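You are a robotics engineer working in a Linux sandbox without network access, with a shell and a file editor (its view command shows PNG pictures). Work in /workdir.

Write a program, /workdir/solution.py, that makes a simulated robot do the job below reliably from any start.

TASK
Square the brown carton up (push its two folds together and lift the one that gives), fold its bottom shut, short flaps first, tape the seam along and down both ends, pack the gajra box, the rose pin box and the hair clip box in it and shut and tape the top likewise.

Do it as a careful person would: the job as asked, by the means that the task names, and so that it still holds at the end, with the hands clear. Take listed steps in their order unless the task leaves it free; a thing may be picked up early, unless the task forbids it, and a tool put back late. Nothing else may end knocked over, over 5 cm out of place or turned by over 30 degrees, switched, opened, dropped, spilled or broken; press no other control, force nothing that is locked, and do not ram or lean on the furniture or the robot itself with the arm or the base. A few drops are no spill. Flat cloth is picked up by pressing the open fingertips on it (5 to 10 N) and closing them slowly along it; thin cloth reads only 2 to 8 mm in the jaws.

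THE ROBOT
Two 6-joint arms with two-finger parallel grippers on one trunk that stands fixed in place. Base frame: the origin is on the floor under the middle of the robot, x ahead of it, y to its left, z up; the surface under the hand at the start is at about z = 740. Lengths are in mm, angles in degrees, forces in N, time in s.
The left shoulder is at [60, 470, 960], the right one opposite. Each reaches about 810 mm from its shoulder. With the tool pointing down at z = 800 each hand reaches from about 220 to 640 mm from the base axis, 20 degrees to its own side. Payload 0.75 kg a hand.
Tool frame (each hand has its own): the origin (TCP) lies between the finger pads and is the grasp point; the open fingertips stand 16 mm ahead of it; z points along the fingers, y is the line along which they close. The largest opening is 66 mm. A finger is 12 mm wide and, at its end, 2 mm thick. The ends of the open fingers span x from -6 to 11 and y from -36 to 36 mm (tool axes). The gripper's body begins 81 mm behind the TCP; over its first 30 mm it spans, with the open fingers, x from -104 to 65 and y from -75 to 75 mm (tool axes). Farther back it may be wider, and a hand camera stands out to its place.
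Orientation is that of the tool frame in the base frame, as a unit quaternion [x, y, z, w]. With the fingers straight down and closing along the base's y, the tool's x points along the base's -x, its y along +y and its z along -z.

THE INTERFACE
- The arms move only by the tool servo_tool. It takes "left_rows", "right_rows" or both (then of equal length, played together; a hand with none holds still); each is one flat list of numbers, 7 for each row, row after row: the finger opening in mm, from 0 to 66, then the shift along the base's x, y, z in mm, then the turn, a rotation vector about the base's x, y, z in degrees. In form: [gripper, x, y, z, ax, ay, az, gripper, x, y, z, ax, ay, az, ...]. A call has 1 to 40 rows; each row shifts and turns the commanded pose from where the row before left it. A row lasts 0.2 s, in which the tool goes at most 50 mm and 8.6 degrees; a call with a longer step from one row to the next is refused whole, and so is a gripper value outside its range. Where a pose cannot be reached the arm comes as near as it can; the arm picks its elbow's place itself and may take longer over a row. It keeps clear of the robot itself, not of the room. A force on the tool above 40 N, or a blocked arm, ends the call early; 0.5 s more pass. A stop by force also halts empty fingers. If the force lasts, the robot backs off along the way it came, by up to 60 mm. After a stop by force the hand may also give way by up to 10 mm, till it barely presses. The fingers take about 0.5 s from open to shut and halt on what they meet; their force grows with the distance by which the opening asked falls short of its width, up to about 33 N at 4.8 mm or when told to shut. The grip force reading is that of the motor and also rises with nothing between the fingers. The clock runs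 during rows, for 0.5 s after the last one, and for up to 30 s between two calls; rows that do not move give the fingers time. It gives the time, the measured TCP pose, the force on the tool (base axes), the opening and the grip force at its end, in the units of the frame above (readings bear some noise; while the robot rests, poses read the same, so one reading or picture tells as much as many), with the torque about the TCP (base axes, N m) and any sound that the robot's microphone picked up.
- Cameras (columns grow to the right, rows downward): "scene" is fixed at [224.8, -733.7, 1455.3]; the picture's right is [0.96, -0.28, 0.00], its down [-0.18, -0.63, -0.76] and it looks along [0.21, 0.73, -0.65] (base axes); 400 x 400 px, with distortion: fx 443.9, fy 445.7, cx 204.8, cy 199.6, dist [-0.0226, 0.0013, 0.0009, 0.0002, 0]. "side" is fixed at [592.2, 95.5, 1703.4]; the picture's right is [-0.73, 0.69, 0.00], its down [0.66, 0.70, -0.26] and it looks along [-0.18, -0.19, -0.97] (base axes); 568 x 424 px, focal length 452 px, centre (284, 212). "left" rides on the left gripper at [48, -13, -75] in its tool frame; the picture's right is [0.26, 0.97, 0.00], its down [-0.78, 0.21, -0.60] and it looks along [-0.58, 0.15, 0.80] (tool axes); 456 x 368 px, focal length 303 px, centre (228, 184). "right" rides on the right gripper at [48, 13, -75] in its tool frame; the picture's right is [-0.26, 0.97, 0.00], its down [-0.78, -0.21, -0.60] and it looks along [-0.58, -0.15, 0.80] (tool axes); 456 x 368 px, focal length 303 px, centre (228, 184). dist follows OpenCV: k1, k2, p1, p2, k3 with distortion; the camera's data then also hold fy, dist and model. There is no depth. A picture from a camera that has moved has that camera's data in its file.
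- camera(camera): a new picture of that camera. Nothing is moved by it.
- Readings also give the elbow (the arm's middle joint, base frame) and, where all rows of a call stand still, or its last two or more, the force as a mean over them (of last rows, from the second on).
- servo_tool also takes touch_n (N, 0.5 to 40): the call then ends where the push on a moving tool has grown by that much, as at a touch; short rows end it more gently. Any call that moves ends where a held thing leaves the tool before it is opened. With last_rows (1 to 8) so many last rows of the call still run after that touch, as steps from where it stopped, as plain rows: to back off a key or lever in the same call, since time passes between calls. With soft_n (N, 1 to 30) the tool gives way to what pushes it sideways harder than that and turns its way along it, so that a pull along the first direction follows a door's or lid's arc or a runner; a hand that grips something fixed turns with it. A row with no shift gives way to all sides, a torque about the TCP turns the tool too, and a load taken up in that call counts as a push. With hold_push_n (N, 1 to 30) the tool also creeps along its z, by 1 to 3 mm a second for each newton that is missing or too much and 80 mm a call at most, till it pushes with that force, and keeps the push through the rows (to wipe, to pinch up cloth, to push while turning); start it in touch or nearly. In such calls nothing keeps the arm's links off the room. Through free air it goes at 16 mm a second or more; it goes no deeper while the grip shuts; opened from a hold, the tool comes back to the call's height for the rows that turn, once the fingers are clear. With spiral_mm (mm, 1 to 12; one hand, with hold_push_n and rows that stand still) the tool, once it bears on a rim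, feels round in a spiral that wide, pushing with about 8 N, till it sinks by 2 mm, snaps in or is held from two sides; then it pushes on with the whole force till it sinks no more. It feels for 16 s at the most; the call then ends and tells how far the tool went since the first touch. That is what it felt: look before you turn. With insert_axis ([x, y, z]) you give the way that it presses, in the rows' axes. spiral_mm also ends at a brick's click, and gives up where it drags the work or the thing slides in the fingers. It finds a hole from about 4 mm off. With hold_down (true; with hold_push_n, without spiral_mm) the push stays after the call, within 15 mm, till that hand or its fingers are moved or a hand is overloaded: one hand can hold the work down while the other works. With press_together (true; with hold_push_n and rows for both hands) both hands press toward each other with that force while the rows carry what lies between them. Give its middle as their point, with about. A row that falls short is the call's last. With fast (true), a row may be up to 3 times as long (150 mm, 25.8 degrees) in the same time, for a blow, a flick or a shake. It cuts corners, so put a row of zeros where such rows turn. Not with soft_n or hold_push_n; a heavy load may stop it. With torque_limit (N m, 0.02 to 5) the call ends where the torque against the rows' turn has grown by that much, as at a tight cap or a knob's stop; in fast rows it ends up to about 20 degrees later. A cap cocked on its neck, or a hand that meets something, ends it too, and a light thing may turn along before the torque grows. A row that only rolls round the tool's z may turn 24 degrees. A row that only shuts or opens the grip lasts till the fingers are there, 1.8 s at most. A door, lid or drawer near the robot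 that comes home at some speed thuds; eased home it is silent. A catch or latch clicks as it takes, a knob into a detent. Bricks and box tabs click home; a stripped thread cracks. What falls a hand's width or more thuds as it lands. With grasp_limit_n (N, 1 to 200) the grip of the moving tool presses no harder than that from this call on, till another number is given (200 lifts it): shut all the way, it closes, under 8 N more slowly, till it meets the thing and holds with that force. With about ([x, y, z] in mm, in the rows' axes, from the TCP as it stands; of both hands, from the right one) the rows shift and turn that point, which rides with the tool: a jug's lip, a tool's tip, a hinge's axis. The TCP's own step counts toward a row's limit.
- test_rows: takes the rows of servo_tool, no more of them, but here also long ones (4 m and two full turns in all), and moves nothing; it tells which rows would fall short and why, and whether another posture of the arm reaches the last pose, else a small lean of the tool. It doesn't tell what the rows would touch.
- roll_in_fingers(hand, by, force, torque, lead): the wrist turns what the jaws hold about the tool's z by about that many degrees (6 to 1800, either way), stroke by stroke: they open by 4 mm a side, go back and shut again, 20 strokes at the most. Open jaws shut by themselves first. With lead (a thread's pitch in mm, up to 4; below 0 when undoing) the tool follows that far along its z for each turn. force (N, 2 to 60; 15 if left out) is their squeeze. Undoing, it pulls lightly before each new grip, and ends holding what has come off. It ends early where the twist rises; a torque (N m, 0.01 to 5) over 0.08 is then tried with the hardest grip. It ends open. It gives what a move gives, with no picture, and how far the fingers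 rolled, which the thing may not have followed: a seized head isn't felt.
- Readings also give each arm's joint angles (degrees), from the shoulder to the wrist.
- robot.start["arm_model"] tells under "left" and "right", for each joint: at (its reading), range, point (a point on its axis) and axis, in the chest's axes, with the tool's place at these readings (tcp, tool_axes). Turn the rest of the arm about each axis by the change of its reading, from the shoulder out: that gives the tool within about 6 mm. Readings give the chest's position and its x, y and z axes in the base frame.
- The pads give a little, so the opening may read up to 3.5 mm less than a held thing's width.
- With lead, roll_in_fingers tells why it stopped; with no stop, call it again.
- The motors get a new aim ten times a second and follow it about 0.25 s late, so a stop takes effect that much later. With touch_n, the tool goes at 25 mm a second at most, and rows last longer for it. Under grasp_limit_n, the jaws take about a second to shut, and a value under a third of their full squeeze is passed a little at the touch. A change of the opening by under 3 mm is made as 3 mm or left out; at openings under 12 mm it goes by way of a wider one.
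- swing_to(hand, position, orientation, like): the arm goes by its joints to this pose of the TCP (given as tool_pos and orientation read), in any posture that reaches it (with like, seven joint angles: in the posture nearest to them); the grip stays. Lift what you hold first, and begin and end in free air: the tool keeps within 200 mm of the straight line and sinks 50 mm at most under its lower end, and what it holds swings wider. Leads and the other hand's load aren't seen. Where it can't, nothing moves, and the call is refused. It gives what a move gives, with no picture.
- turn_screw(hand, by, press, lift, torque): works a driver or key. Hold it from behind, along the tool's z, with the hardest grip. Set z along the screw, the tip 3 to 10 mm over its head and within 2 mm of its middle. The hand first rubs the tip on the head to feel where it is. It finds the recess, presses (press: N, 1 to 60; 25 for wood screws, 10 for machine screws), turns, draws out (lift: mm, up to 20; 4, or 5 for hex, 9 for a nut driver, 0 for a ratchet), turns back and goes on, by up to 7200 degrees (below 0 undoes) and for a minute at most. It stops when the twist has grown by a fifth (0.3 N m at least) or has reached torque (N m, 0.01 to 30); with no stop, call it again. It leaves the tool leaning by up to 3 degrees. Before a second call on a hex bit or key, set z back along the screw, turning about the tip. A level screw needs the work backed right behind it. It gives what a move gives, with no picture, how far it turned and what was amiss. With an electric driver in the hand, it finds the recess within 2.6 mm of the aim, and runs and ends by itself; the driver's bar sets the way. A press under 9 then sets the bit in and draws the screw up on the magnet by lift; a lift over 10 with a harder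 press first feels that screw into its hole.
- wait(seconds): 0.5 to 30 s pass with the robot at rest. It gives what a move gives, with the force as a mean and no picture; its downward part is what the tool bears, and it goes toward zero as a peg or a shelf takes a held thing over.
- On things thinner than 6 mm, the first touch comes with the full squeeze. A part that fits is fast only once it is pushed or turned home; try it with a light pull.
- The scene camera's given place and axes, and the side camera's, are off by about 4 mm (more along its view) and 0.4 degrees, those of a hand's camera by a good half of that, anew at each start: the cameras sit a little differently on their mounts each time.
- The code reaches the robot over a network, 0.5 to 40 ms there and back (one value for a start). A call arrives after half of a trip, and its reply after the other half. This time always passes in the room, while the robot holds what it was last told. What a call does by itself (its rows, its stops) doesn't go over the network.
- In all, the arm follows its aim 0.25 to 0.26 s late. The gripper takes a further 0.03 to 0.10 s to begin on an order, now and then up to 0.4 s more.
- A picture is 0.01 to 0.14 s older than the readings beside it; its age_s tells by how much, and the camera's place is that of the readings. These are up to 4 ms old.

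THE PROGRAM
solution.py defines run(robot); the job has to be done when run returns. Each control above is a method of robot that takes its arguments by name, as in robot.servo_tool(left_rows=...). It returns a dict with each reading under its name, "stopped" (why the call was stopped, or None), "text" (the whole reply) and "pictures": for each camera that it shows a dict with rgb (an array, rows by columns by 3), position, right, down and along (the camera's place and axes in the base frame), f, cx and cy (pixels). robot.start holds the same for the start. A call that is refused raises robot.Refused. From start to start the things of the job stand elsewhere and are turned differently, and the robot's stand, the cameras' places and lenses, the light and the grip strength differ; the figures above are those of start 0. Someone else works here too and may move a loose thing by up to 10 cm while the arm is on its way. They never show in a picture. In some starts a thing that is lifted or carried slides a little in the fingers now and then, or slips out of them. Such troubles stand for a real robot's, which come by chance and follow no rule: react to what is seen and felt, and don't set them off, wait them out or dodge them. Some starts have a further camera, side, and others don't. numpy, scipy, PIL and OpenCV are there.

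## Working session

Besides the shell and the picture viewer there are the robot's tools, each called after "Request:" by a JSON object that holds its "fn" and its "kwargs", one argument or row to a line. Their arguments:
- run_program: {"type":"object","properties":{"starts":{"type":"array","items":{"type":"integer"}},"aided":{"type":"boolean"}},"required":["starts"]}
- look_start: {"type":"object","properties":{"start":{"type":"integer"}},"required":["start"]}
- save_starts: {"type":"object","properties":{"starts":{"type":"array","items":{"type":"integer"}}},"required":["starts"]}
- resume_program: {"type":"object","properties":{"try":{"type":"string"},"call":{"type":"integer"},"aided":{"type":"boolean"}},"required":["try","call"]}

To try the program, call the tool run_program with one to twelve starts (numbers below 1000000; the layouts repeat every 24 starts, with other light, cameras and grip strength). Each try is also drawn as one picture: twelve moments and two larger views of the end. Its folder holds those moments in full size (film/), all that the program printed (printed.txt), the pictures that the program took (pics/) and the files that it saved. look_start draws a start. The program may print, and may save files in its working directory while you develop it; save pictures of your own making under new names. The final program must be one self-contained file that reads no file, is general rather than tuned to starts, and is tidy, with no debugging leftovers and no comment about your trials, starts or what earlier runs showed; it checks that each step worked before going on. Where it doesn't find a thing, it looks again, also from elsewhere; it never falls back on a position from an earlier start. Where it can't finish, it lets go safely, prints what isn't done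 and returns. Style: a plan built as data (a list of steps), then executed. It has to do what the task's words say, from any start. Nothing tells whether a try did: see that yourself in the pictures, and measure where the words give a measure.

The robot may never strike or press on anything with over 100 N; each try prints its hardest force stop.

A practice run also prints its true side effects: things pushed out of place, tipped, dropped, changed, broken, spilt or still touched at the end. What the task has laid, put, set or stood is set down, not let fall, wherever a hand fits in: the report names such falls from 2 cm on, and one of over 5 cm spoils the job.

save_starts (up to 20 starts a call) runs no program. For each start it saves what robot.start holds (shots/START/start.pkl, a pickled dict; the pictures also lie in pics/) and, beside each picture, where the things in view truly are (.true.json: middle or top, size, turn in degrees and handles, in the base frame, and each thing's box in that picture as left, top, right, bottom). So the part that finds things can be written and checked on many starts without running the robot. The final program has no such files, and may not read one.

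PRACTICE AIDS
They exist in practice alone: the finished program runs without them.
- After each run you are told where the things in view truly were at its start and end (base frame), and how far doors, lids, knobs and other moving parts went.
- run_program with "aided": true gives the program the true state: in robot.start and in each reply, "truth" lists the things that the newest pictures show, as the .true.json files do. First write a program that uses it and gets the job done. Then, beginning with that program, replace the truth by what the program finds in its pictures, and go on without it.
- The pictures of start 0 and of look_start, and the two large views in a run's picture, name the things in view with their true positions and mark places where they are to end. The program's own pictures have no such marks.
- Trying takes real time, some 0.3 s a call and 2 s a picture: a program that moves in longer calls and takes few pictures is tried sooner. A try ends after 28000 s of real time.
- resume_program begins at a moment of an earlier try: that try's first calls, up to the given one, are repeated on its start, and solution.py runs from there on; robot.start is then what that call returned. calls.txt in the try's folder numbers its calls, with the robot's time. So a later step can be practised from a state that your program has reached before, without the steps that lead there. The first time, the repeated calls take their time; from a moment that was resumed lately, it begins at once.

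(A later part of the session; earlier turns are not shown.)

```bash
cd /workdir; sed -n 420,790p src/job.py
```

```text
                return True
            squeeze((2, 6), (2, 0))

        roll, pitch = self.pick("left", [(abs(pitch) / 5, [stop(0, 0, roll, pitch).shifted(Z * z - e * 14) for z in (60, 5)],
                                         (roll, pitch)) for roll in (1, -1) for pitch in (0, 8, 16)], "the fold", carton)
        first = {"left": stop(0, 0, roll, pitch).shifted(-e * 16, 0, -Z * 2),
                 "right": lifter(carton.shear - 2, 0).shifted(e * 22 - Z, 60, -Z * 3)}
        for hand in HANDS:
            self.go(hand, first[hand].shifted(Z * 50, first[hand].grip))
        self.confirm(carton)
        self.must(**{hand: touch_down(way) for hand, way in first.items()}, step=8, rest=1)
        height, table = 3 * (carton.shear < 10), rig.pose("right")[0][2]
        if carton.shear < 10 and not any(gives_way(table + crease) for crease in (8, 9.5, 6.5, 8.5)):
            raise Trouble("the flat carton does not give")
        squeeze((26, 11), (35, 10), (50, 7), (70, 5), (85, 4), (100, 4))
        rig.move(right=rig.goal["right"], rest=10)
        self.must(right=[lifter(85, 0, 3), lifter(70, 0, 3), lifter(70, 0, 8).shifted(e * 45), lifter(70, 0, 70).shifted(e * 50)],
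                  left=[stop(100, 0, roll, pitch)] * 3 + [stop(60, 0, roll, pitch).shifted(Z * 60 - e * 50)], step=7)
        self.carton = replace(carton, shear=55)
        self.carton.x, self.carton.y, _ = fold + e * (100 + WIDTH / 2 * cos(55))
        self.rest()
        if not self.find_carton("shear").is_open():
            raise Trouble("the carton did not open")

    def stand_up(self):
        """Pinches the upper wall through the open end and turns the carton up onto its top flaps."""
        carton, goal, options = self.carton, self.square_spot(), []
        if carton.stance != "lying":
            return
        hinge, axes = wall_frame(carton)
        e, _, k = axes.T
        for along, turn, roll in product((0, -25, -50), (0, -12, -24, 12), (1, -1)):
            R = tool(rot(Z, turn) @ -k, Z * roll)
            held = Way(hinge + e * along - k * 6 + Z * CARD / 2, R)
            ways = [Way(held.tip - R[:, 2] * back + Z * up, rot(np.cross(Z, R[:, 2]), tilt) @ R, 64)
                    for back, up, tilt in ((100, 6, 40), (62, 0, 31), (0, 0, 7))]
            pose = carried(held, (hinge, axes))
            middle, last = carton.frame()[0], goal.frame()[0]
            for f, height in ((0, 25), (0.2, 62), (0.45, 45), (0.75, 35), (1, 18), (1, 0)):
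                A = slerp(axes, wall_frame(goal)[1], f)
                centre = middle + (last - middle) * min(1, f / 0.45) + Z * height
                ways.append(pose(centre + A @ axes.T @ (hinge - middle), A))
            options.append((abs(along) / 12 + abs(turn) / 6, ways, ways))
        ways = self.pick("right", options, "the carton's open end", carton)
        self.go("right", ways[0])
        self.confirm(carton)
        self.must(right=ways[1:3], step=10, rest=1)
        self.pinch("right")
        self.carton = goal
        self.must(right=ways[3:], step=10, turn=4, rest=2)

    def bend_square(self):
        """While the right hand holds a long wall, the left one pushes the carton past square, so that it stays so."""
        if self.rig.width("right") > 12:
            if abs(self.carton.shear - 90) < 8:
                return
            self.carry(self.square_spot(), self.hold_right_flap(self.square_spot(), -6))
            self.rest("right")
            self.hold_right_flap(self.find_carton("shear"), -6)
        held = self.rig.goal["right"]
        for reach in (140, 146, 150, 150):
            carton = self.find_carton("shear")
            if carton.shear > 85:
                break
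            hinge, axes = wall_frame(carton)
            e, n, _ = axes.T
            corner = (hinge - e * LENGTH / 2) * vec(1, 1, 0) + Z * 850
            options = []
            for turn, tilt, roll in product((0, -15, 15, -30), (58, 50, 66), (0, 180)):
                R, ways = leaning(rot(Z, turn) @ e, tilt) @ rot(Z, roll), []
                for angle in np.linspace(carton.shear, reach, 6):
                    s = e * cos(angle) + n * sin(angle)
                    out = np.cross(Z, s)
                    ways.append(Way(corner - s * 110 + out * (CARD + 5), R, 0, -out * np.interp(angle, (70, 130), (3, 8))))
                ways = [ways[0].shifted(-e * 45, 0)] + ways
                options.append((abs(turn) / 10 + abs(tilt - 58) / 4, ways, ways))
            ways = self.pick("left", options, "the short wall", carton)
            self.go("left", ways[0])
            self.must(left=ways[1:], step=5, rest=20)
            self.must(left=[way.shifted(0) for way in ways[-2::-1]], step=10)
            self.must(right=[held.shifted(Z * 12)] * 5 + [held], step=4, rest=1)
            self.carton = replace(carton, shear=86)
            self.carton.x, self.carton.y, _ = hinge - (e * cos(86) + n * sin(86)) * WIDTH / 2
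            self.rest("left")
        if abs(carton.shear - 90) > 12:
            raise Trouble("the carton does not stay square")
        self.carry(self.fold_spot(), held)
        self.rest("right")

    def carry(self, goal, held, lift=14):
        """Takes the pinched carton to a place, either way round, and lets go."""
        pose, options = carried(held, (self.carton.at(), rot(Z, self.carton.yaw))), []
        for turn in wrap(goal.yaw - self.carton.yaw + vec(0, 180)):
            ways = [pose(self.carton.at() + (goal.at() - self.carton.at()) * f + Z * lift,
                         rot(Z, self.carton.yaw + turn * f)) for f in np.linspace(0, 1, 5)]
            ways.append(ways[-1].shifted(-Z * (lift + 1)))
            options.append((abs(turn) / 10, ways, ways))
        self.must(right=self.pick("right", options, "the carton's next place", self.carton), step=10, turn=4, rest=1)
        self.release("right", 45)
        self.back_off("right", 100)
        self.carton = replace(self.carton, x=goal.x, y=goal.y, yaw=goal.yaw)

    def hold_right_flap(self, goal, height):
        """Pinches the right long flap from above, down to this height over its crease, ready to carry it to a place."""
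        carton, options = self.carton, []
        hinge, out = carton.hinge("right")
        for roll in (1, -1):
            way = Way(hinge + out * CARD / 2 + Z * height, tool(-Z, out * roll), 45)
            last = carried(way, (carton.at(), rot(Z, carton.yaw)))(goal.at(), rot(Z, goal.yaw))
            options.append((0, [way.shifted(Z * (92 - height), 45), way, last], way))
        way = self.pick("right", options, "the long flap", carton)
        self.go("right", way.shifted(Z * (92 - height), 45))
        self.confirm(carton)
        self.must(right=way, step=12)
        self.pinch("right")
        return way

    def bring_to(self, goal):
        """Slides the standing carton to a place."""
        for attempt in range(3):
            if self.find_carton().apart(goal) < 25:
                return
            self.carry(goal, self.hold_right_flap(goal, 22), 4 if self.packed else 12)
            self.rest("right")
        raise Trouble("the carton does not get to its place")

    # ------------------------------------------------------------ the flaps

    def fold_short_flap(self, side):
        """Bends the flap in by its top, then opens the fingers so that the outer one presses it past flat."""
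        self.bring_to(self.pack_spot() if self.packed else self.fold_spot())
        carton = self.carton
        hinge, out = carton.hinge(side)
        axis = np.cross(out, Z)

        def at(R, angle, radius, tilt, gap, opening=None):
            bent, tilted, share = rot(axis, angle), rot(axis, tilt), min(angle / 30, 1)
            tip = hinge - R[:, 0] * 22 + bent @ (Z * radius + out * CARD) - tilted @ out * gap / 2 - Z * 5 * share
            return Way(tip, tilted @ R, gap if opening is None else opening, -Z * 4 * share)

        bending = [(angle, 42, angle, CARD, 0) for angle in (15, 30, 45, 55)]
        pressing = [(57, 42, 53, 14), (60, 42, 50, 18), (63, 42, 43, 26), (66, 41, 35, 34), (69, 40, 27, 46),
                    (90, 37, 22, 46), (100, 35, 10, 46), (110, 35, 0, 46), (120, 38, 0, 46), (132, 44, 0, 46)]
        leaving = [(90, 36, 0, 46), (50, 75, 0, 46), (20, 115, 0, 46)]
        rolls = [tool(-Z, out * roll) for roll in (1, -1)]
        R = self.pick("right", [(0, [at(R, *step) for step in bending + pressing + leaving], R) for R in rolls],
                      "a short flap", carton)
        start = at(R, 0, 42, 0, CARD, 55)
        self.go("right", start.shifted(Z * 50, 55))
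        self.confirm(carton)
        self.must(right=start, step=12)
        self.pinch("right", surely=self.attempt < 2)
        self.rig.move(right=[at(R, *step) for step in bending], step=4, turn=4, rest=1)
        self.must(right=[at(R, *step) for step in pressing], step=4, turn=4, rest=15)
        self.must(right=[at(R, *step).shifted(0) for step in leaving], step=10)
        setattr(self.carton, side, 70)
        self.rest("right")

    def shut_long_flaps(self):
        """The right hand holds the short flaps down while the left one bends its long flap over them. Then the right
        hand pushes the other one shut, and the left one ends up holding both."""
        rig, fresh = self.rig, self.carton.right < 25
        if fresh:
            self.bring_to(self.seam_spot())
        carton = self.carton if fresh else self.find_flaps()
        hinge, o = carton.hinge("left")
        t, middle = az(carton.yaw), carton.at(z=hinge[2])
        R = tool(-Z * cos(60) - t * sin(60), o)

        def side(angle, opening=0, back=0, force=3):
            bent, share = rot(np.cross(o, Z), angle), np.clip(angle / 30, 0, 1)
            tip = hinge + bent @ (t * 55 + Z * 32 + o * CARD / 2 - R[:, 2] * back) - Z * 3 * share
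            return Way(tip, rot(np.cross(o, Z), max(angle, -12)) @ R, opening, -Z * force * share - o * max(force - 3, 0))

        def pusher(angle, force=0, off=0):
            normal = -o * cos(angle) + Z * sin(angle)
            tip = middle - o * WIDTH / 2 - t * 3 + (Z * cos(angle) + o * sin(angle)) * 50 + normal * (7 + off)
            return Way(tip, leaning(o, 35) @ HALF_TURN, 66, -normal * force)

        def straddle(height, across, force):
            return Way(middle + t * 78 + Z * (4 + height) + o * across, leaning(-t, 28), 66, -Z * force)

        def bend_both():
            presser = Way(middle - o * 10 - Z * 20, leaning(o, 15) @ HALF_TURN, 66)
            above = presser.shifted(-presser.R[:, 2] * 105, 66)
            self.go("right", above)
            self.go("left", side(carton.left, 44, 68).shifted(Z * 35, 44))
            self.confirm(carton)
            self.must(left=side(carton.left, 44, 68), step=10)
            self.must(right=presser, left=side(carton.left, 44), step=10, rest=1)
            if abs(carton.left) > 15:
                self.must(left=[side(angle, 24) for angle in np.linspace(carton.left, 0, 5)], step=5, turn=4)
            self.pinch("left")
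            carton.left = 15
            self.must(left=[side(angle) for angle in (0, 10, 20, 30, 40, 52)], step=5, turn=4, rest=1)
            self.must(right=[above, pusher(0, 0, 30).shifted(Z * 50), pusher(0, 0, 25)], step=15)
            self.must(right=[pusher(0), pusher(0, 6), pusher(20, 8), pusher(35, 9)],
                      left=[side(52), side(52, force=7), side(52, force=8)], step=6)
            carton.right = 45
            self.must(right=[pusher(45, 9), pusher(60, 10), pusher(78, 11), pusher(93, 12)],
                      left=[side(38, force=force) for force in (8, 7, 5, 3)], step=6, turn=4, rest=2)
            self.must(left=[side(46), side(54)], step=5, turn=4, rest=8)
            rig.move(left=side(50, 22, force=0), rest=2)
            self.must(left=[side(48, 22, 70, 0).shifted(Z * up) for up in (6, 56)], step=14)

        if fresh:
            bend_both()
        else:
            self.go("right", pusher(93, 0, 75).shifted(-o * 12, 66))
            self.must(right=[pusher(93, 0, 30).shifted(-o * 12), pusher(93, 12)], step=6, rest=2)
            self.go("left", straddle(90, 50, 0))
        self.must(left=[straddle(90, 50, 0), straddle(58, 50, 0)], step=14)
        self.must(left=[straddle(54, 26, 2), straddle(43, 14, 4), straddle(32, 3, 6), straddle(17, -3, 9),
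                        straddle(0, -2, 13), straddle(0, 0, 15)], step=6, rest=2)
        self.must(right=[pusher(93, 0, 40).shifted(-o * 20), pusher(93, 0, 90).shifted(-o * 130)], step=15)
        self.carton = replace(carton, near=90, far=90, left=90, right=90)
        self.rest("right")
        seen = self.find_flaps()
        if min(seen.left, seen.right) < 50:
            self.carton.right = 45
            raise Trouble("a long flap is still open")
        self.carton = replace(seen, left=90, right=90)
        self.find_carton()

    # ------------------------------------------------------------ the tape

    def free_spot(self):
        """The middle of the table's bare part."""
        return vec(self.front + 185, min(self.edge - 525, -305), TABLE)

    def handle_gun(self, gun, options):
        """Grips the fallen gun and moves it, by the easiest of (cost, grip, first part, second part) options."""
        def approach(way):
            return way.shifted(-way.R[:, 2] * 70, 60)

        def rated(cost, way, first, second):
            ways = [approach(way), way, *first]
            cost -= 4 * min(clearance(ways, self.leaflet.blocks()) - 10, 0) + min(margin("right", [approach(second[-1])]), 0) / 2
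            return cost, ways, (way, first, second)

        way, first, second = self.pick("right", [rated(*option) for option in options], "the fallen gun", gun, self.leaflet)
        self.go("right", approach(way))
        self.must(right=way, step=6, rest=1)
        self.rig.move(right=way.shifted(0, 0), rest=7, options={"grasp_limit_n": 20})
        if self.rig.width("right") > 14:
            self.must(right=first, step=12, turn=4)
            self.glide("right", [joints("right", second[0].tip, second[0].R)], 0, GUN_WEIGHT)
            self.must(right=second, step=10, turn=4, rest=2)
        self.release("right", 60)
        self.back_off("right", 80)
        self.rest("right")

    def hoists(self, gun):
        """Ways to lift the gun by its handle's end, so that it hangs in the fingers, and to lay it in its place."""
        def raised(gun, angle, up, *grip):
            pad = gun.at(141 - 266 * cos(angle), -18 * cos(gun.roll), TABLE + 29 + up + 266 * sin(angle))
            return handle_grip(pad, gun.yaw, *grip)

        for cost, roll, tilt, side in HANDLE_GRIPS:
            lift = [with_gun(raised(gun, angle, up, roll, max(tilt * share, angle / 2 - 45), side * share))
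                    for angle, share, up in ((25, 1, 0), (55, 0.7, 0), (85, 0.4, 0), (85, 0.4, 45))]
            lay = [with_gun(raised(self.gun_home, angle, up, roll + gun.roll, angle / 2.5))
                   for angle, up in ((85, 50), (82, 6), (68, 4), (50, 0), (25, 0), (0, 4))]
            yield cost + 3 * (roll != gun.roll), raised(gun, 0, 0, roll, tilt, side), lift, lay

    def drags(self, gun):
        """Ways to drag the gun to the bare part of the table, and to tip it over there if it stands on its tape."""
        shift = self.free_spot() - Y * 40 - gun.at(-20)
        for along, (cost, roll, tilt, side) in product((-95, -76, -120), HANDLE_GRIPS):
            pad = gun.point(along, -18, 0)
            way = handle_grip(pad, gun.yaw, roll, tilt, side)
            last = handle_grip(pad + shift + Z * 4, gun.yaw, roll, tilt, side + 55 * (gun.roll == 90))
            path = [with_gun(step) for step in (way.shifted(Z * 12), way.shifted(shift + Z * 12), last)]
            yield 40 + cost + max(self.edge - 750 - pad[1], 0) / 3, way, path, path[-1:]

    def fetch_gun(self):
        """Sets the gun right where a fall has left it with the wrong side up, out of easy reach or at the table's end."""
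        for attempt in range(5 if self.gun_home else 0):
            gun = self.find_gun()
            way = gun_grip(gun)
            handy = gun.at(-125)[1] > self.edge - 775 and ease("right", [way, way.shifted(Z * 40)], self.obstacles(gun)[1:])
            if handy and not gun.roll:
                return
            self.handle_gun(gun, [*self.drags(gun), *(self.hoists(gun) if handy and gun.roll == 180 else ())])

    def lift_gun(self):
        """Grips the handle from above, the hand's small camera toward the nose, and lifts the gun."""
        gun = self.find_gun()
        way, self.gun_home = gun_grip(gun), self.gun_home or gun
        self.go("right", way.shifted(Z * 70, 55))
        self.confirm(gun)
        self.must(right=touch_down(way), step=10)
        self.rig.grip("right", 0, 5)
        if not 14 < self.rig.width("right") < 28 or gun.roll:
            raise Trouble("the fingers did not get the gun's handle")
        self.held["right"] = (gun,)
        self.must(right=with_gun(way.shifted(Z * 160)), step=12)

    def carry_gun(self, tip, R):
        gun = self.held["right"][0]
        self.go("right", Way(tip, R, 0, GUN_WEIGHT), [self.gun], in_hand(gun, gun_grip(gun)))

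    def turning(self):
        """Postures, low over the bare part of the table, in which the right arm turns the gun nose down. The straight
        wrist lies between the middle two."""
        spot = (self.free_spot() - SHOULDER["right"])[:2]
        waist, out = azimuth(spot), (np.linalg.norm(spot) - 495) / 5.2
        return [vec(waist, out + 13, 96 - out, 0, 45, 0), vec(waist, out, 113 - out, 0, 21, 0),
                vec(waist, out, 113 - out, 0, -21, 0), vec(waist - 12, out + 6, 120 - out, -42, -66, 28)]

    def take_gun(self):
        """Lifts the gun, turns it nose down and eases the grip for a moment, so that it hangs straight."""
        turning = self.turning()
        self.lift_gun()
        self.carry_gun(*chain("right", turning[0])[:2])
        self.glide("right", turning[1:2], 0, GUN_WEIGHT)
        self.rig.swing("right", turning[2], GUN_WEIGHT)
        self.glide("right", turning[3:], 0, GUN_WEIGHT)
        for squeeze in (12, 200):
            self.must(right=self.rig.goal["right"], rest=5, options={"grasp_limit_n": squeeze})
        if self.rig.width("right") < 12:
            raise Trouble("the gun has slipped out")

    def put_gun(self):
        way, turning = gun_grip(self.gun_home), self.turning()
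        if self.rig.q["right"][4] < 0:
            self.glide("right", turning[:1:-1], 0, GUN_WEIGHT)
            self.rig.swing("right", turning[1], GUN_WEIGHT)
            self.glide("right", turning[:1], 0, GUN_WEIGHT)
        self.carry_gun(way.tip + Z * 160, way.R)
        self.must(right=[way.shifted(Z * 25, 0, GUN_WEIGHT), way.shifted(0, 0)], step=8, rest=2)
        self.release("right", 55)
        self.back_off("right", 80)
        self.rest("right")

    def roller(self, along, height, lean, aside=0, skew=0, tilt=0, drag=0):
        """The waypoint that puts the gun's roller over the seam, along and above its middle. Skew turns the gun about
        the vertical, and tilt raises the fingers by so much at most toward the level."""
        carton, t = self.carton, az(self.carton.yaw)
        G = rot(Z, skew) @ gun_axes(t, lean)
        G = rot(t, np.clip(np.degrees(np.arcsin((G @ self.gun_hold.R)[2, 2])) - 4, -tilt, 0)) @ G
        place = carton.at(along, aside, carton.top() + height)
        return Way(place + G @ self.gun_hold.tip, G @ self.gun_hold.R, 0, GUN_WEIGHT + t * drag)

    def aim_gun(self, find):
        """The gun pivots in the fingers, so where its roller is has to be seen."""
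        for height in (45, 32, 32, 32):
            self.must(right=self.roller(-70, height, 15), step=12, turn=4, rest=1, free=0.7)
            expected = Nose(*self.carton.at(-70)[:2], self.carton.yaw, self.carton.top() + height, 15)
            nose = find(expected)
            if nose:
                G, (tip, R) = replace(nose, swing=nose.aside / 3.3).axes(), self.rig.pose("right")
                self.gun_hold = Way(G.T @ (tip - nose.at(0, nose.aside, nose.z)), G.T @ R, self.rig.width("right"))
                if height < 40 and max(abs(nose.aside), abs(nose.z - expected.z)) < 8:
                    return
        raise Trouble("the gun's roller does not get over the seam")

    def roll(self, *places, step=6, **pose):
        """Takes the roller through places given as along, height and lean. Returns how often tape unrolled."""
        before = self.rig.rips
        self.must(right=[self.roller(*place, **pose) for place in places], step=step, turn=4, rest=1)
        return self.rig.rips - before

    def roll_top(self, first, last, aside):
        """Sets the roller down on the seam and draws it along, keeping up the pressure. The handle leans the way it
        goes, so that the drag does not twist the gun. The touch also tells how far the gun has slid in the fingers."""
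        def comfort(pose):
            ways = [self.roller(along, height, lean, **pose) for along in (first, last) for height in (45, -10)]
            return min(margin("right", ways, self.rig.q["right"]), 5) - pose["skew"] / 12 - pose["tilt"] / 3

        lean = 12 + 11 * np.sign(last)
```

```bash
cd /workdir; sed -n 790,1040p src/job.py; cat src/main.py; cat src/dev.py
```

```text
        lean = 12 + 11 * np.sign(last)
        pose = max((dict(aside=aside, skew=skew, tilt=tilt) for skew in (0, 6, 12) for tilt in (0, 4, 8, 12)), key=comfort)
        self.roll((first, 45, 12), step=14, **pose)
        height, rips, touches = 4, 0, []
        for along in np.linspace(first, last, 1 + abs(last - first) // 25):
            for attempt in range(8 if abs(along) < 85 else 1):
                moving = along != first
                rips += self.roll((along, height, lean if moving else 12), drag=2 * np.sign(last) * moving, **pose)
                lag = self.rig.lag("right")[2]
                touch, height = height + lag, max(height - np.clip(20 - lag, -4, 8), -40)
                if lag > 17:
                    break
            touches.append(touch)
        self.roll((last, 45, lean), step=10, **pose)
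        self.gun_hold.tip[0] -= np.median(touches) - ROLLER
        return rips

    def roll_wall(self, end, aside):
        """Sets the roller against a short wall and presses until the tape unrolls: at the near wall by moving in, at
        the far one by twisting the hand. The gun gives way by prying the fingers open. Returns in how many places tape
        unrolled; if in none, the gun may have slid, which a touch of the top tells."""
        self.find_carton(hands=["left"])
        rig, offset, shut = self.rig, np.zeros(3), self.gun_hold.grip
        along, lean, tilt, advance, turn = (116, 60, 30, 6, 0) if end > 0 else (110, -12, 0, 0, 3.5)
        approach = [(0, 60, 15), (end * 138, 40, max(lean, 0))]
        self.roll(*approach, step=12, aside=aside, tilt=tilt)
        twist = max(3.3 * (rig.width("right") - shut), 0)

        def twisted(along, height, offset=0):
            way = self.roller(end * along, height, lean, aside)
            return Way(way.tip + offset, rot(np.cross(Z, az(self.carton.yaw)), end * twist) @ way.R, 0, GUN_WEIGHT)

        def press(height, tries):
            nonlocal along, twist, offset
            before = rig.rips
            for attempt in range(tries):
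                self.must(right=twisted(along, height, offset), step=5, turn=3, rest=1)
                if rig.rips > before:
                    return True
                offset = np.clip(offset + 0.8 * (twisted(along, height).tip - rig.pose("right")[0]), -20, 20)
                pried = rig.width("right") - shut
                if pried < 5.5 and np.linalg.norm(rig.lag("right")) < 45:
                    along, twist = along - advance, max(twist + turn, 3.3 * pried)
            return False

        self.must(right=twisted(138, -20), step=12, turn=4)
        done = press(-20, 9) and 1 + (press(-45, 2) or press(5, 4))
        self.roll((end * 138, -20, lean), aside=aside)
        self.roll(*approach[::-1], step=12, aside=aside, tilt=tilt)
        if not done:
            self.roll_top(0, -25, aside)
        return done

    def until_taped(self, part, least, stroke):
        """Repeats a stroke, more to one side or the other, until the tape has unrolled often enough."""
        for aside in self.aside + vec(0, 12, -12, 27, -27):
            if part not in self.taped and stroke(aside) >= least:
                self.aside, self.taped = aside, self.taped | {part}
        if part not in self.taped:
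            raise Trouble(f"the tape does not stick to the {part}")

    def tack_seam(self):
        """Tapes a patch over the seam, so that the left hand can go over to holding the carton from the side."""
        rig = self.rig
        find = self.eyes.sight_along(self.carton)
        self.take_gun()
        self.gun_hold = Way(vec(-185, 33, -18), rot(Y, -8) @ DOWN @ HALF_TURN)
        ready = self.roller(-70, 60, 15)
        self.glide("right", [joints("right", ready.tip, ready.R, rig.q["right"])], 0, GUN_WEIGHT)
        self.aim_gun(find)
        self.aside = 0
        self.until_taped("seam's far half", 4, lambda aside: self.roll_top(-8, -110, aside))
        self.roll((-145, 55, -5), step=12)
        self.must(left=rig.goal["left"].shifted(Z * 50), step=12)
        self.rest("left")
        hinge, o = self.find_carton().hinge("left")
        hold = Way(hinge + Z * CARD - o * 16, leaning(-o, 52), 50)
        self.go("left", hold.shifted(Z * 35, 50))
        self.must(left=[hold, hold.shifted(0, 50, -Z * 6), hold.shifted(0, 50, -Z * 18)], step=4, rest=2)

    def tape_seam(self):
        self.find_carton(hands=["left"])
        self.until_taped("seam's near half", 6, lambda aside: self.roll_top(-42, 110, aside))
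        self.until_taped("far wall", 2, lambda aside: self.roll_wall(-1, aside))
        self.until_taped("near wall", 2, lambda aside: self.roll_wall(1, aside))

    def end_taping(self):
        if "right" in self.held:
            self.must(left=self.rig.goal["left"].shifted(Z * 60 + self.carton.hinge("left")[1] * 30), step=12)
            self.put_gun()
            self.rest("left")
        for attempt in range(3):
            self.fetch_gun()
            if self.find_gun().apart(self.gun_home) < 36 + 20 * self.attempt:
                return
            self.lift_gun()
            self.put_gun()
        raise Trouble("the gun does not get back to its place")

    # ------------------------------------------------------------ turning over and packing

    def push_aside(self):
        """Pushes the shut carton to the right, where both hands get at its long walls."""
        def beside(carton, gap):
            o = carton.hinge("left")[1]
            return Way(carton.at(z=850) + o * (78 + gap), leaning(-o, 50), 66)

        spot = self.fold_spot(-110)
        for attempt in range(4):
            carton = self.find_carton()
            if carton.y < spot.y + 20 or carton.stance == "upright":
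                return
            goal = replace(carton, x=spot.x, y=spot.y, yaw=176)
            self.go("left", beside(carton, 25))
            self.must(left=[beside(carton, 0), beside(goal, 0), beside(goal, 30)], step=6)
            self.carton = goal
            self.rest("left")
        raise Trouble("the carton does not slide")

    def turn_over(self):
        """Clamps the long walls between both hands and rolls the carton over."""
        carton, goal = self.carton, self.fold_spot()
        if carton.stance == "upright":
            return
        o, middle, height = carton.hinge("left")[1], carton.at(z=829), 826
        shift = (goal.at() - carton.at()) * vec(1, 0, 0)
        best = (-np.inf, None)
        for way_round, rolls in product((1, -1), product((1, -1), repeat=2)):
            paths = {}
            for hand, side, roll in zip(HANDS, (1, -1), rolls):
                def at(gap, force, z, angle, f=0):
                    tip = (middle + shift * f + o * side * (WIDTH / 2 + CARD + gap)) * vec(1, 1, 0) + Z * z
                    return Way(tip, rot(o, angle * way_round) @ tool(-o * side, Z * roll), 22, -o * side * force)
                paths[hand] = ([at(22, 0, 829, 0), at(0, 8, 829, 0), at(0, 8, 865, 0)]
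                               + [at(0, 8, 895, angle, angle / 180) for angle in range(20, 161, 20)]
                               + [at(0, 8, 865, 180, 1), at(0, 8, height, 180, 1), at(25, 0, height, 180, 1)])
            play = sum(min(margin(hand, path), clearance(path, self.obstacles(carton)[1:]), 20) for hand, path in paths.items())
            best = max(best, (play, paths), key=lambda option: option[0])
        paths = best[1]
        for hand in HANDS:
            self.go(hand, paths[hand][0])
        self.confirm(carton)
        self.must(**{hand: path[1] for hand, path in paths.items()}, step=4, rest=3)
        self.must(**{hand: path[2:-1] for hand, path in paths.items()}, step=8, turn=5, rest=2)
        self.carton, self.taped = Carton(goal.x, carton.y, carton.yaw, "upright", 90), set()
        self.must(**{hand: path[-1] for hand, path in paths.items()}, step=3, rest=1)
        self.rest()
        self.find_carton()

    def bend_left_flap(self, tilts, stroke, leave):
        """Strokes the left flap with the left fingertips. The stroke and the way back are given outward and upward
        from the crease, the stroke with its push."""
        (hinge, o), options = self.carton.hinge("left"), []
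        for turn, tilt in product((0, 15, 30, -15), tilts):
            R = leaning(rot(Z, turn) @ -o, tilt)
            ways = [Way(hinge + o * a + Z * b, R, 0, o * c + Z * d) for a, b, c, d in stroke]
            options.append((abs(turn) / 10 + abs(tilt - tilts[0]) / 5, ways, ways))
        ways = self.pick("left", options, "the long flap", self.carton)
        self.go("left", ways[0])
        self.must(left=ways[1:], step=5, rest=15)
        self.must(left=[Way(hinge + o * a + Z * b, ways[0].R) for a, b in leave], step=10)

    def open_flap(self):
        """Bends the left long flap outward to make room for the hand."""
        self.find_carton()
        hold = self.hold_right_flap(self.pack_spot(), -8)
        self.bend_left_flap((35, 45, 25), ((-15, 95, 0, 0), (-25, 50, 0, 0), (5, 42, 2, 0), (30, 28, 2, -2),
                                           (42, 5, 0, -4), (42, -18, 0, -4)), ((42, 27), (42, 82)))
        self.carton.left = -60
        self.rest("left")
        self.carry(self.pack_spot(), hold)
        self.rest("right")
        if self.find_carton("left").left > -35:
            raise Trouble("the long flap does not stay open")

    def raise_flap(self):
        """Pushes the left long flap back up against the folded short ones."""
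        self.find_carton()
        hold = self.hold_right_flap(self.seam_spot(), 15)
        self.bend_left_flap((65, 55), ((110, -15, 0, 0), (52, -12, 0, 0), (50, 12, -1, 1), (35, 36, -2, 1),
                                       (5, 48, -3, 0), (-12, 48, -4, 0)), ((30, 48), (85, 55)))
        self.carton.left = -15
        self.rest("left")
        self.carry(self.seam_spot(), hold, 4)
        self.rest("right")
        if self.find_carton("left").left < -35:
            raise Trouble("the long flap does not stay up")

    def hand_over(self, name):
        """The left hand sets a box down beside the carton, where the right one can grip it."""
        self.bring_to(self.pack_spot())
        for attempt in range(4):
            if name in self.boxes and self.carton.blocks()[0].distance(self.find_box(name).at(z=800)) < -20:
                self.packed.append(self.boxes.pop(name))
            if name not in self.boxes:
                return
            others = self.obstacles(self.boxes[name])
            if choose("right", self.packing_grips(self.boxes[name]), others):
                return
            box, grip = self.take_box("left", name, self.grips)
            options = []
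            for x, inside, yaw in product(np.arange(30, 200, 15), (15, 30, 45, 70), range(0, 360, 20)):
                y = SHOULDER["right"][1] + np.sqrt((597 - inside)**2 - (self.front + x - SHOULDER["right"][0])**2)
                spot = replace(box, x=self.front + x, y=y, yaw=yaw)
                if self.is_free(spot, others[2:], 12):
                    value = max(ease("right", [way.shifted(shift, 66) for shift in (X * 8, Y * 8, -Y * 12)], others)
                                for _, (_, way), _ in self.packing_grips(spot))
                    way = box_grip(spot, **grip)
                    options.append((2 * (24 - value), [way.shifted(Z * 50, 66), way.shifted(0, 66)], spot))
            self.put_box("left", choose("left", options, others) or box, grip)
            self.rest("left")
        raise Trouble(f"the {name} does not get to the right hand")

    def pack(self, name, slot):
        """Puts a box in crosswise. At the carton's ends the hand has to tilt."""
        if name not in self.boxes:
            return
        carton = self.find_carton()
        box, grip = self.take_box("right", name, self.packing_grips)
        t, o = az(carton.yaw), carton.hinge("left")[1]
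        upright = box_grip(replace(box, x=carton.x, y=carton.y, yaw=azimuth(o), foot=TABLE + 2 * CARD), **grip)
        seat = Way(upright.tip + t * 57 * slot + Z * (10 * abs(slot) + 3) + o * ((WIDTH - box.size[0]) / 2 - 13),
                   rot(np.cross(Z, t), -25 * slot) @ upright.R)
        up = seat.R[:, 2] / seat.R[2, 2]
        ways = [seat.shifted(up * height + o * across)
                for height, across in ((185, 24), (145, 24), (105, 0), (50, 0), (30, 0), (15, 0), (0, 0))]
        self.go("right", ways[0], [self.boxes[name]], in_hand(box, box_grip(box, **grip)))
        self.confirm(carton)
        self.must(right=ways[1:4], step=7, rest=1)
        for way in ways[4:]:
            self.must(right=way, step=6, rest=1)
            if self.rig.lag("right")[2] > 13:
                break
        self.release("right", min(box.size[1] + 12, 66))
        self.packed.append(self.boxes.pop(name))
        self.must(right=[way.shifted(0) for way in ways[3::-1]], step=12)
        self.rest("right")

    def packing_grips(self, box):
        for turn in (0, 180):
            turned, grip = replace(box, yaw=box.yaw + turn), dict(tilt=0, along=12, side=0, depth=15)
            way = box_grip(turned, **grip)
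            yield 0, [way.shifted(Z * 50, 66), way.shifted(0, 66)], (turned, grip)


# ---------------------------------------------------------------- the plan

# Each stage is a list of steps. After trouble its stage begins again; steps that are done already do nothing.
PLAN = [
    ("find the things", [(Job.survey,), (Job.calibrate,)]),
    ("square the carton up", [(Job.find_stance,), (Job.clear_table,), (Job.slide_flat,), (Job.squeeze_open,),
                              (Job.stand_up,), (Job.bend_square,)]),
    ("fold the bottom's near flap", [(Job.fold_short_flap, "near")]),
    ("fold the bottom's far flap", [(Job.fold_short_flap, "far")]),
    ("shut and tape the bottom", [(Job.fetch_gun,), (Job.shut_long_flaps,), (Job.tack_seam,), (Job.tape_seam,)]),
    ("put the tape gun back", [(Job.end_taping,)]),
    ("turn the carton over", [(Job.push_aside,), (Job.turn_over,)]),
    ("make room for the hand", [(Job.open_flap,)]),
    ("pack the gajra box", [(Job.hand_over, "gajra box"), (Job.pack, "gajra box", -1)]),
    ("pack the hair clip box", [(Job.hand_over, "hair clip box"), (Job.pack, "hair clip box", 1)]),
    ("pack the rose pin box", [(Job.hand_over, "rose pin box"), (Job.pack, "rose pin box", 0)]),
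    ("fold the top's near flap", [(Job.fold_short_flap, "near")]),
    ("fold the top's far flap", [(Job.fold_short_flap, "far")]),
    ("raise the long flap again", [(Job.raise_flap,)]),
    ("shut and tape the top", [(Job.fetch_gun,), (Job.shut_long_flaps,), (Job.tack_seam,), (Job.tape_seam,)]),
    ("put the tape gun back", [(Job.end_taping,)]),
]
ATTEMPTS = 5


def execute(job, name, steps):
    """Returns whether the stage got done."""
    for attempt in range(ATTEMPTS):
        job.attempt = attempt
        try:
            for action, *arguments in steps:
                action(job, *arguments)
            return True
        except (Trouble, job.rig.robot.Refused) as trouble:
            print(f"Trying to {name}: {trouble}.")
            job.let_go()
    return False


def run(robot):
    job = Job(robot)
    for done, (name, steps) in enumerate(PLAN):
        if not execute(job, name, steps):
            print("Not done: " + "; ".join(name for name, _ in PLAN[done:]) + ".")
            return
    print("The carton is packed and taped shut.")

import pickle, builtins, traceback, time, json
np.set_printoptions(precision=0,suppress=True,linewidth=200)
_LOG=open('log.txt','a')
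def print(*a,**k): builtins.print(*a,file=_LOG,flush=True,**k)
TRUTH={}; SHOTS=[]; SNAPS=[]; OPT=globals().get('OPT',{})
class Spy:
    def __init__(s,robot): s.r=robot; s.start=robot.start; s.Refused=robot.Refused; s.last=robot.start; s.n=OPT.get('call',0); s.take(robot.start)
    def take(s,r):
        for t in r.get('truth',[]): TRUTH[t['name']]=t; t['n']=s.n
        if 'left_tool_pos' in r: s.last=r
        for k in r:
            if 'out of reach' in k: print('   SHORT',k[:5],r[k][:130])
        if r.get('heard') and (OPT.get('verbose') or set(r['heard'].split(', '))!={'rip'}): print('   HEARD',r['heard'].replace(', ',' '))
        if r.get('stopped'): print('   STOPPED',r['stopped'][:110])
        return r
    def __getattr__(s,name):
        if name.startswith('__'): raise AttributeError(name)
        def f(**kw):
            s.n+=1; r=s.take(getattr(s.r,name)(**kw))
            if name=='camera': SHOTS.append((s.n,kw['camera'],{k:v for k,v in s.last.items() if k not in('text','pictures','arm_model','truth')},dict(TRUTH)))
            return r
        return f
def true_carton(like):
    T=TRUTH
    if 'brown carton left wall' not in T or 'brown carton back wall' not in T: return None
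    L,B=T['brown carton left wall'],T['brown carton back wall']; e=vec(*B['centre'])-vec(*B['pivot']); k=vec(*L['axis']); a=L['now']
    pl=vec(*L['pivot']); pb=vec(*B['pivot']); e=unit(e); c=2*vec(*L['centre'])-pl; s=unit(vec(*L['centre'])-pl)
    F=T.get('brown carton'); m=(vec(*F['centre'])+vec(*B['centre']))/2 if F and F.get('n')==B.get('n') else vec(*B['centre'])+(vec(*L['centre'])-pl)*np.sign((vec(*L['centre'])-pb)@(vec(*L['centre'])-pl))
    yaw=like.yaw+wrap(azimuth(e)-like.yaw,180); out=replace(like,x=m[0],y=m[1],yaw=yaw,shear=a if like.stance!='upright' else 180-a); out.z=m[2]; out.tilt=np.degrees(np.arccos(abs(k[2])))
    if like.stance!='lying':
        for n in('front','back','left','right'):
            f=T.get(f"brown carton {n} {'top' if like.stance=='upright' else 'bottom'} flap")
            if f: d=vec(*f['pivot'])-m; setattr(out,SIDES[int(round((azimuth(d)-yaw)/90))%4],f['now'])
    return out
def cs(c): return f"{c.x:.0f},{c.y:.0f},{c.yaw:.0f} sh{c.shear:.0f}"+(f" f{c.near:.0f},{c.right:.0f},{c.far:.0f},{c.left:.0f}" if c.stance!='lying' else '')
def truegun(R):
    from scipy.optimize import least_squares
    g=TRUTH['red tape gun']; cc=vec(*g['centre']); d=cc-vec(*g['handles'][0]); G0=R@HALF_TURN@DOWN
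    G=rmat(least_squares(lambda w:np.r_[rmat(w)@G0@vec(93.7,17.8,0)-d,(np.degrees(np.arccos((rmat(w)@G0)[2,2]))-g['tilt'])*1.5,.3*w@G0[:,0]],vec(0,0,0)).x)@G0
    return cc+G@vec(141.5,-50.5,0),G,G0
def status(job):
    rig=job.rig; o=f"[{rig.reading['time_s']:.0f}|{rig.robot.n}]"
    for h in HANDS:
        p,R=rig.pose(h)
        if h in job.rests and np.linalg.norm(p-job.rests[h].tip)<30: continue
        if h not in OPT.get('hands',HANDS): continue
        o+=f" {h[0].upper()}{p.round().astype(int)} e{(p-rig.goal[h].tip).round().astype(int)} F{rig.force(h).round().astype(int)} g{rig.width(h):.0f}"+(f" lag{lag:.0f}" if (lag:=np.linalg.norm(rig.sent[h][0]-p+R[:,2]*TIP))>25 else '')
    c=job.carton and true_carton(job.carton)
    if c: o+=' T '+cs(c)+(f' tilt{c.tilt:.0f}' if 1.5<c.tilt<88.5 else '')
    g=TRUTH.get('red tape gun')
    if g and g['tilt']>25 and job.carton:
        r,G,G0=truegun(rig.pose('right')[1]); r=r-c.at(z=c.hinge('left')[0][2]+CARD); t=az(c.yaw)
        o+=f" roller{vec(r@t,r@az(c.yaw-90),r[2])} lean{np.degrees(np.arctan2(-G[:,0]@t,-G[2,0])):.0f} sw{np.degrees(np.arcsin(G[:,0]@np.cross(t,Z))):.0f} tw{np.degrees(np.arcsin(G[:,2]@t)):.0f} rel{rvec(G.T@G0)} in{(rig.pose('right')[0]-truegun(rig.pose('right')[1])[0])@G}"
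    return o.replace('[ ','[').replace('  ',' ').replace('  ',' ')
def wrap_method(cls,name,after):
    f=getattr(cls,name)
    def g(s,*a,**k):
        r=f(s,*a,**k); after(s,r,*a,**k); return r
    setattr(cls,name,g)
def _fc(s,r,*a,**k):
    c=true_carton(r)
    if c and (OPT.get('all') or r.apart(c)>8 or abs(r.shear-c.shear)>6 or max(abs(r.left-c.left),abs(r.right-c.right))>15): print(f"  carton {cs(r)} err {r.x-c.x:.0f},{r.y-c.y:.0f},{r.yaw-c.yaw:.0f} T {cs(c)}")
def _th(name,r,tag):
    t=TRUTH.get(name)
    if t and r and not OPT.get('all') and np.hypot(r.x-t['centre'][0],r.y-t['centre'][1])+abs(wrap(r.yaw-t['yaw'],180))<7: return
    if t and r: print(f"  {tag} {name[:5]} {r.x:.0f},{r.y:.0f},{r.yaw:.0f} err {r.x-t['centre'][0]:.0f},{r.y-t['centre'][1]:.0f},{wrap(r.yaw-t['yaw'],180):.0f}")
    else: print(' ',tag,name,r and (round(r.x),round(r.y),round(r.yaw)))
wrap_method(Job,'find_carton',_fc)
wrap_method(Job,'find_flaps',_fc)
wrap_method(Job,'find_stance',lambda s,r:_fc(s,s.carton))
def _hm(s,thing):
    match=Match(s.views(),thing,100); share,area=match.share(thing); d=match.climb(thing,8,2,pull=2).apart(thing)
    if share<.8 or d>6: print(f'  moved? {type(thing).__name__} share {share:.2f} area {area:.0f} d {d:.0f}')
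    return area>1200 and (share<0.5 or d>15)
Eyes.has_moved=_hm
wrap_method(Job,'find_box',lambda s,r,n,*a:_th(n,r,'box'))
wrap_method(Job,'find_gun',lambda s,r,*a:_th('red tape gun',r,'gun'))
wrap_method(Eyes,'close_look',lambda s,r,h,t:_th(getattr(t,'name','red tape gun'),r,'close '+h))
def _cal(s,r):
    print(f"  table {s.front:.0f},{s.edge:.0f} leaflet {s.leaflet.x:.0f},{s.leaflet.y:.0f} carton {cs(s.carton)} T {cs(true_carton(s.carton)) if true_carton(s.carton) else ''}",*[np.array2string(v,precision=1) for v in [*s.rig.zero.values()]])
wrap_method(Job,'take_stock',lambda s,r,v:_cal(s,r))
JOB=[]; NT=[]; STEP=[0]
for _n in('roll_top','roll_wall'): wrap_method(Job,_n,lambda s,r,*a,n=_n:print(' ',n,a[0],round(a[-1]),'rips',r,f'g{s.rig.width("right"):.0f}'))
_sa=Eyes.sight_along
def _sight(s,c):
    f=_sa(s,c)
    def g(n):
        r=f(n); print('  nose',r and f'{r.aside:.0f},{r.z-n.z:.0f} sw{r.swing:.0f}',status(JOB[0]).split(' T ')[-1]); return r
    return g
Eyes.sight_along=_sight
def _mv(s,r,**k):
    if (OPT.get('verbose') or STEP[-1] in OPT.get('vs',())) and not k.get('free'):
        if OPT.get('verbose',0)>1: s.robot.camera(camera=OPT.get('cam','side'))
        print('  ',status(JOB[0]))
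wrap_method(Rig,'move',_mv)
_move=Rig.move
def _checked(s,**kw):
    for h in HANDS:
        if h in kw and not kw.get('free'):
            ws=kw[h] if isinstance(kw[h],list) else [kw[h]]; mg=margin(h,[s.goal[h]]+ws,s.q[h])
            if mg<0: print('   margin',h,ws[-1].tip.round(),s.q[h].round(),'->',joints(h,ws[-1].tip,ws[-1].R,s.q[h]).round(),round(mg))
    return _move(s,**kw)
Rig.move=_checked
def flat(o):
    if isinstance(o,(Job,Rig,Eyes,Way,Block,Thing)): return ('@',type(o).__name__,{k:flat(v) for k,v in o.__dict__.items() if k not in('robot','reading','first') and not(k=='rig' and isinstance(o,Eyes))})
    if isinstance(o,dict): return {k:flat(v) for k,v in o.items()}
    if isinstance(o,(list,tuple)): return [flat(v) for v in o]
    return o
def unflat(o):
    if isinstance(o,tuple) and len(o)==3 and isinstance(o[0],str) and o[0]=='@':
        x=object.__new__(globals()[o[1]]); x.__dict__.update({k:unflat(v) for k,v in o[2].items()}); return x
    if isinstance(o,dict): return {k:unflat(v) for k,v in o.items()}
    if isinstance(o,list): return [unflat(v) for v in o]
    return o
def upgrade(job):
    e=job.eyes
    if 'doubt' in e.__dict__:
        e.brown={k:v['carton'] for k,v in e.__dict__.pop('doubt').items()}; e.decoys=np.zeros((0,4,3))
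        if job.leaflet: e.set_decoys([],job.leaflet.faces(),[quad(vec(job.front+x,job.edge-y,TABLE),X*50,Y*50) for x,y in product(range(50,600,100),(860,960,1060))])
def run(robot):
    import zlib
    if OPT.get('states'): OPT.update(OPT['states'][min(OPT['states'],key=lambda t:abs(t-robot.start['time_s']))])
    spy=Spy(robot); job=Job(spy); first=OPT.get('first',0); t0=time.time()
    if 'state' in OPT:
        st,T=pickle.loads(zlib.decompress(OPT['state'])); old=unflat(st); TRUTH.update(T)
        for k in('rig','eyes'): getattr(job,k).__dict__.update(old.__dict__.pop(k).__dict__)
        job.__dict__.update(old.__dict__); upgrade(job)
    JOB.append(job); i=-1; LAST=OPT.get('last',first+OPT.get('n',99)-1)
    class Done(Exception): pass
    def snap(i): SNAPS.append((i,spy.last['time_s'],spy.n,zlib.compress(pickle.dumps((flat(job),TRUTH)))))
    skip=[first]
    def logged(i,action):
        def f(job,*a):
            if i<skip[0]: return
            skip[0]=0; snap(i); STEP.append(i)
            if i>LAST: raise Done
            print(f'== {i} {action.__name__} {" ".join(str(x)[:5] for x in a)} {status(job)}')
            try: action(job,*a)
            except (Trouble,spy.Refused) as e:
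                tb=traceback.extract_tb(e.__traceback__); print('!! TROUBLE',[f'{t.name}:{t.lineno}' for t in tb][1:][-4:])
                spy.camera(camera=job.eyes.fixed[-1]); print('  ',status(job))
                NT.append(i)
                if OPT.get('plain') or len(NT)>=OPT.get('cap',4) or NT.count(i)>=OPT.get('cap1',3): raise RuntimeError(str(e))
                raise
        return f
    try:
        for name,steps in PLAN:
            mine=[]
            for action,*a in steps: i+=1; mine.append((logged(i,action),*a))
            if not execute(job,name,mine): print('!! GAVE UP',name); break
        else: snap(i+1); print('== END',status(job))
    except Done: print('== PAUSE',status(job))
    except Exception as e:
        tb=traceback.extract_tb(e.__traceback__); print('!! FAILED',repr(e),[f'{t.name}:{t.lineno}' for t in tb][-5:])
        for c in job.eyes.fixed: spy.camera(camera=c)
        print(status(job))
    print(f'real {time.time()-t0:.0f}s')
    pickle.dump((SNAPS,SHOTS),open('data.pkl','wb'))
```

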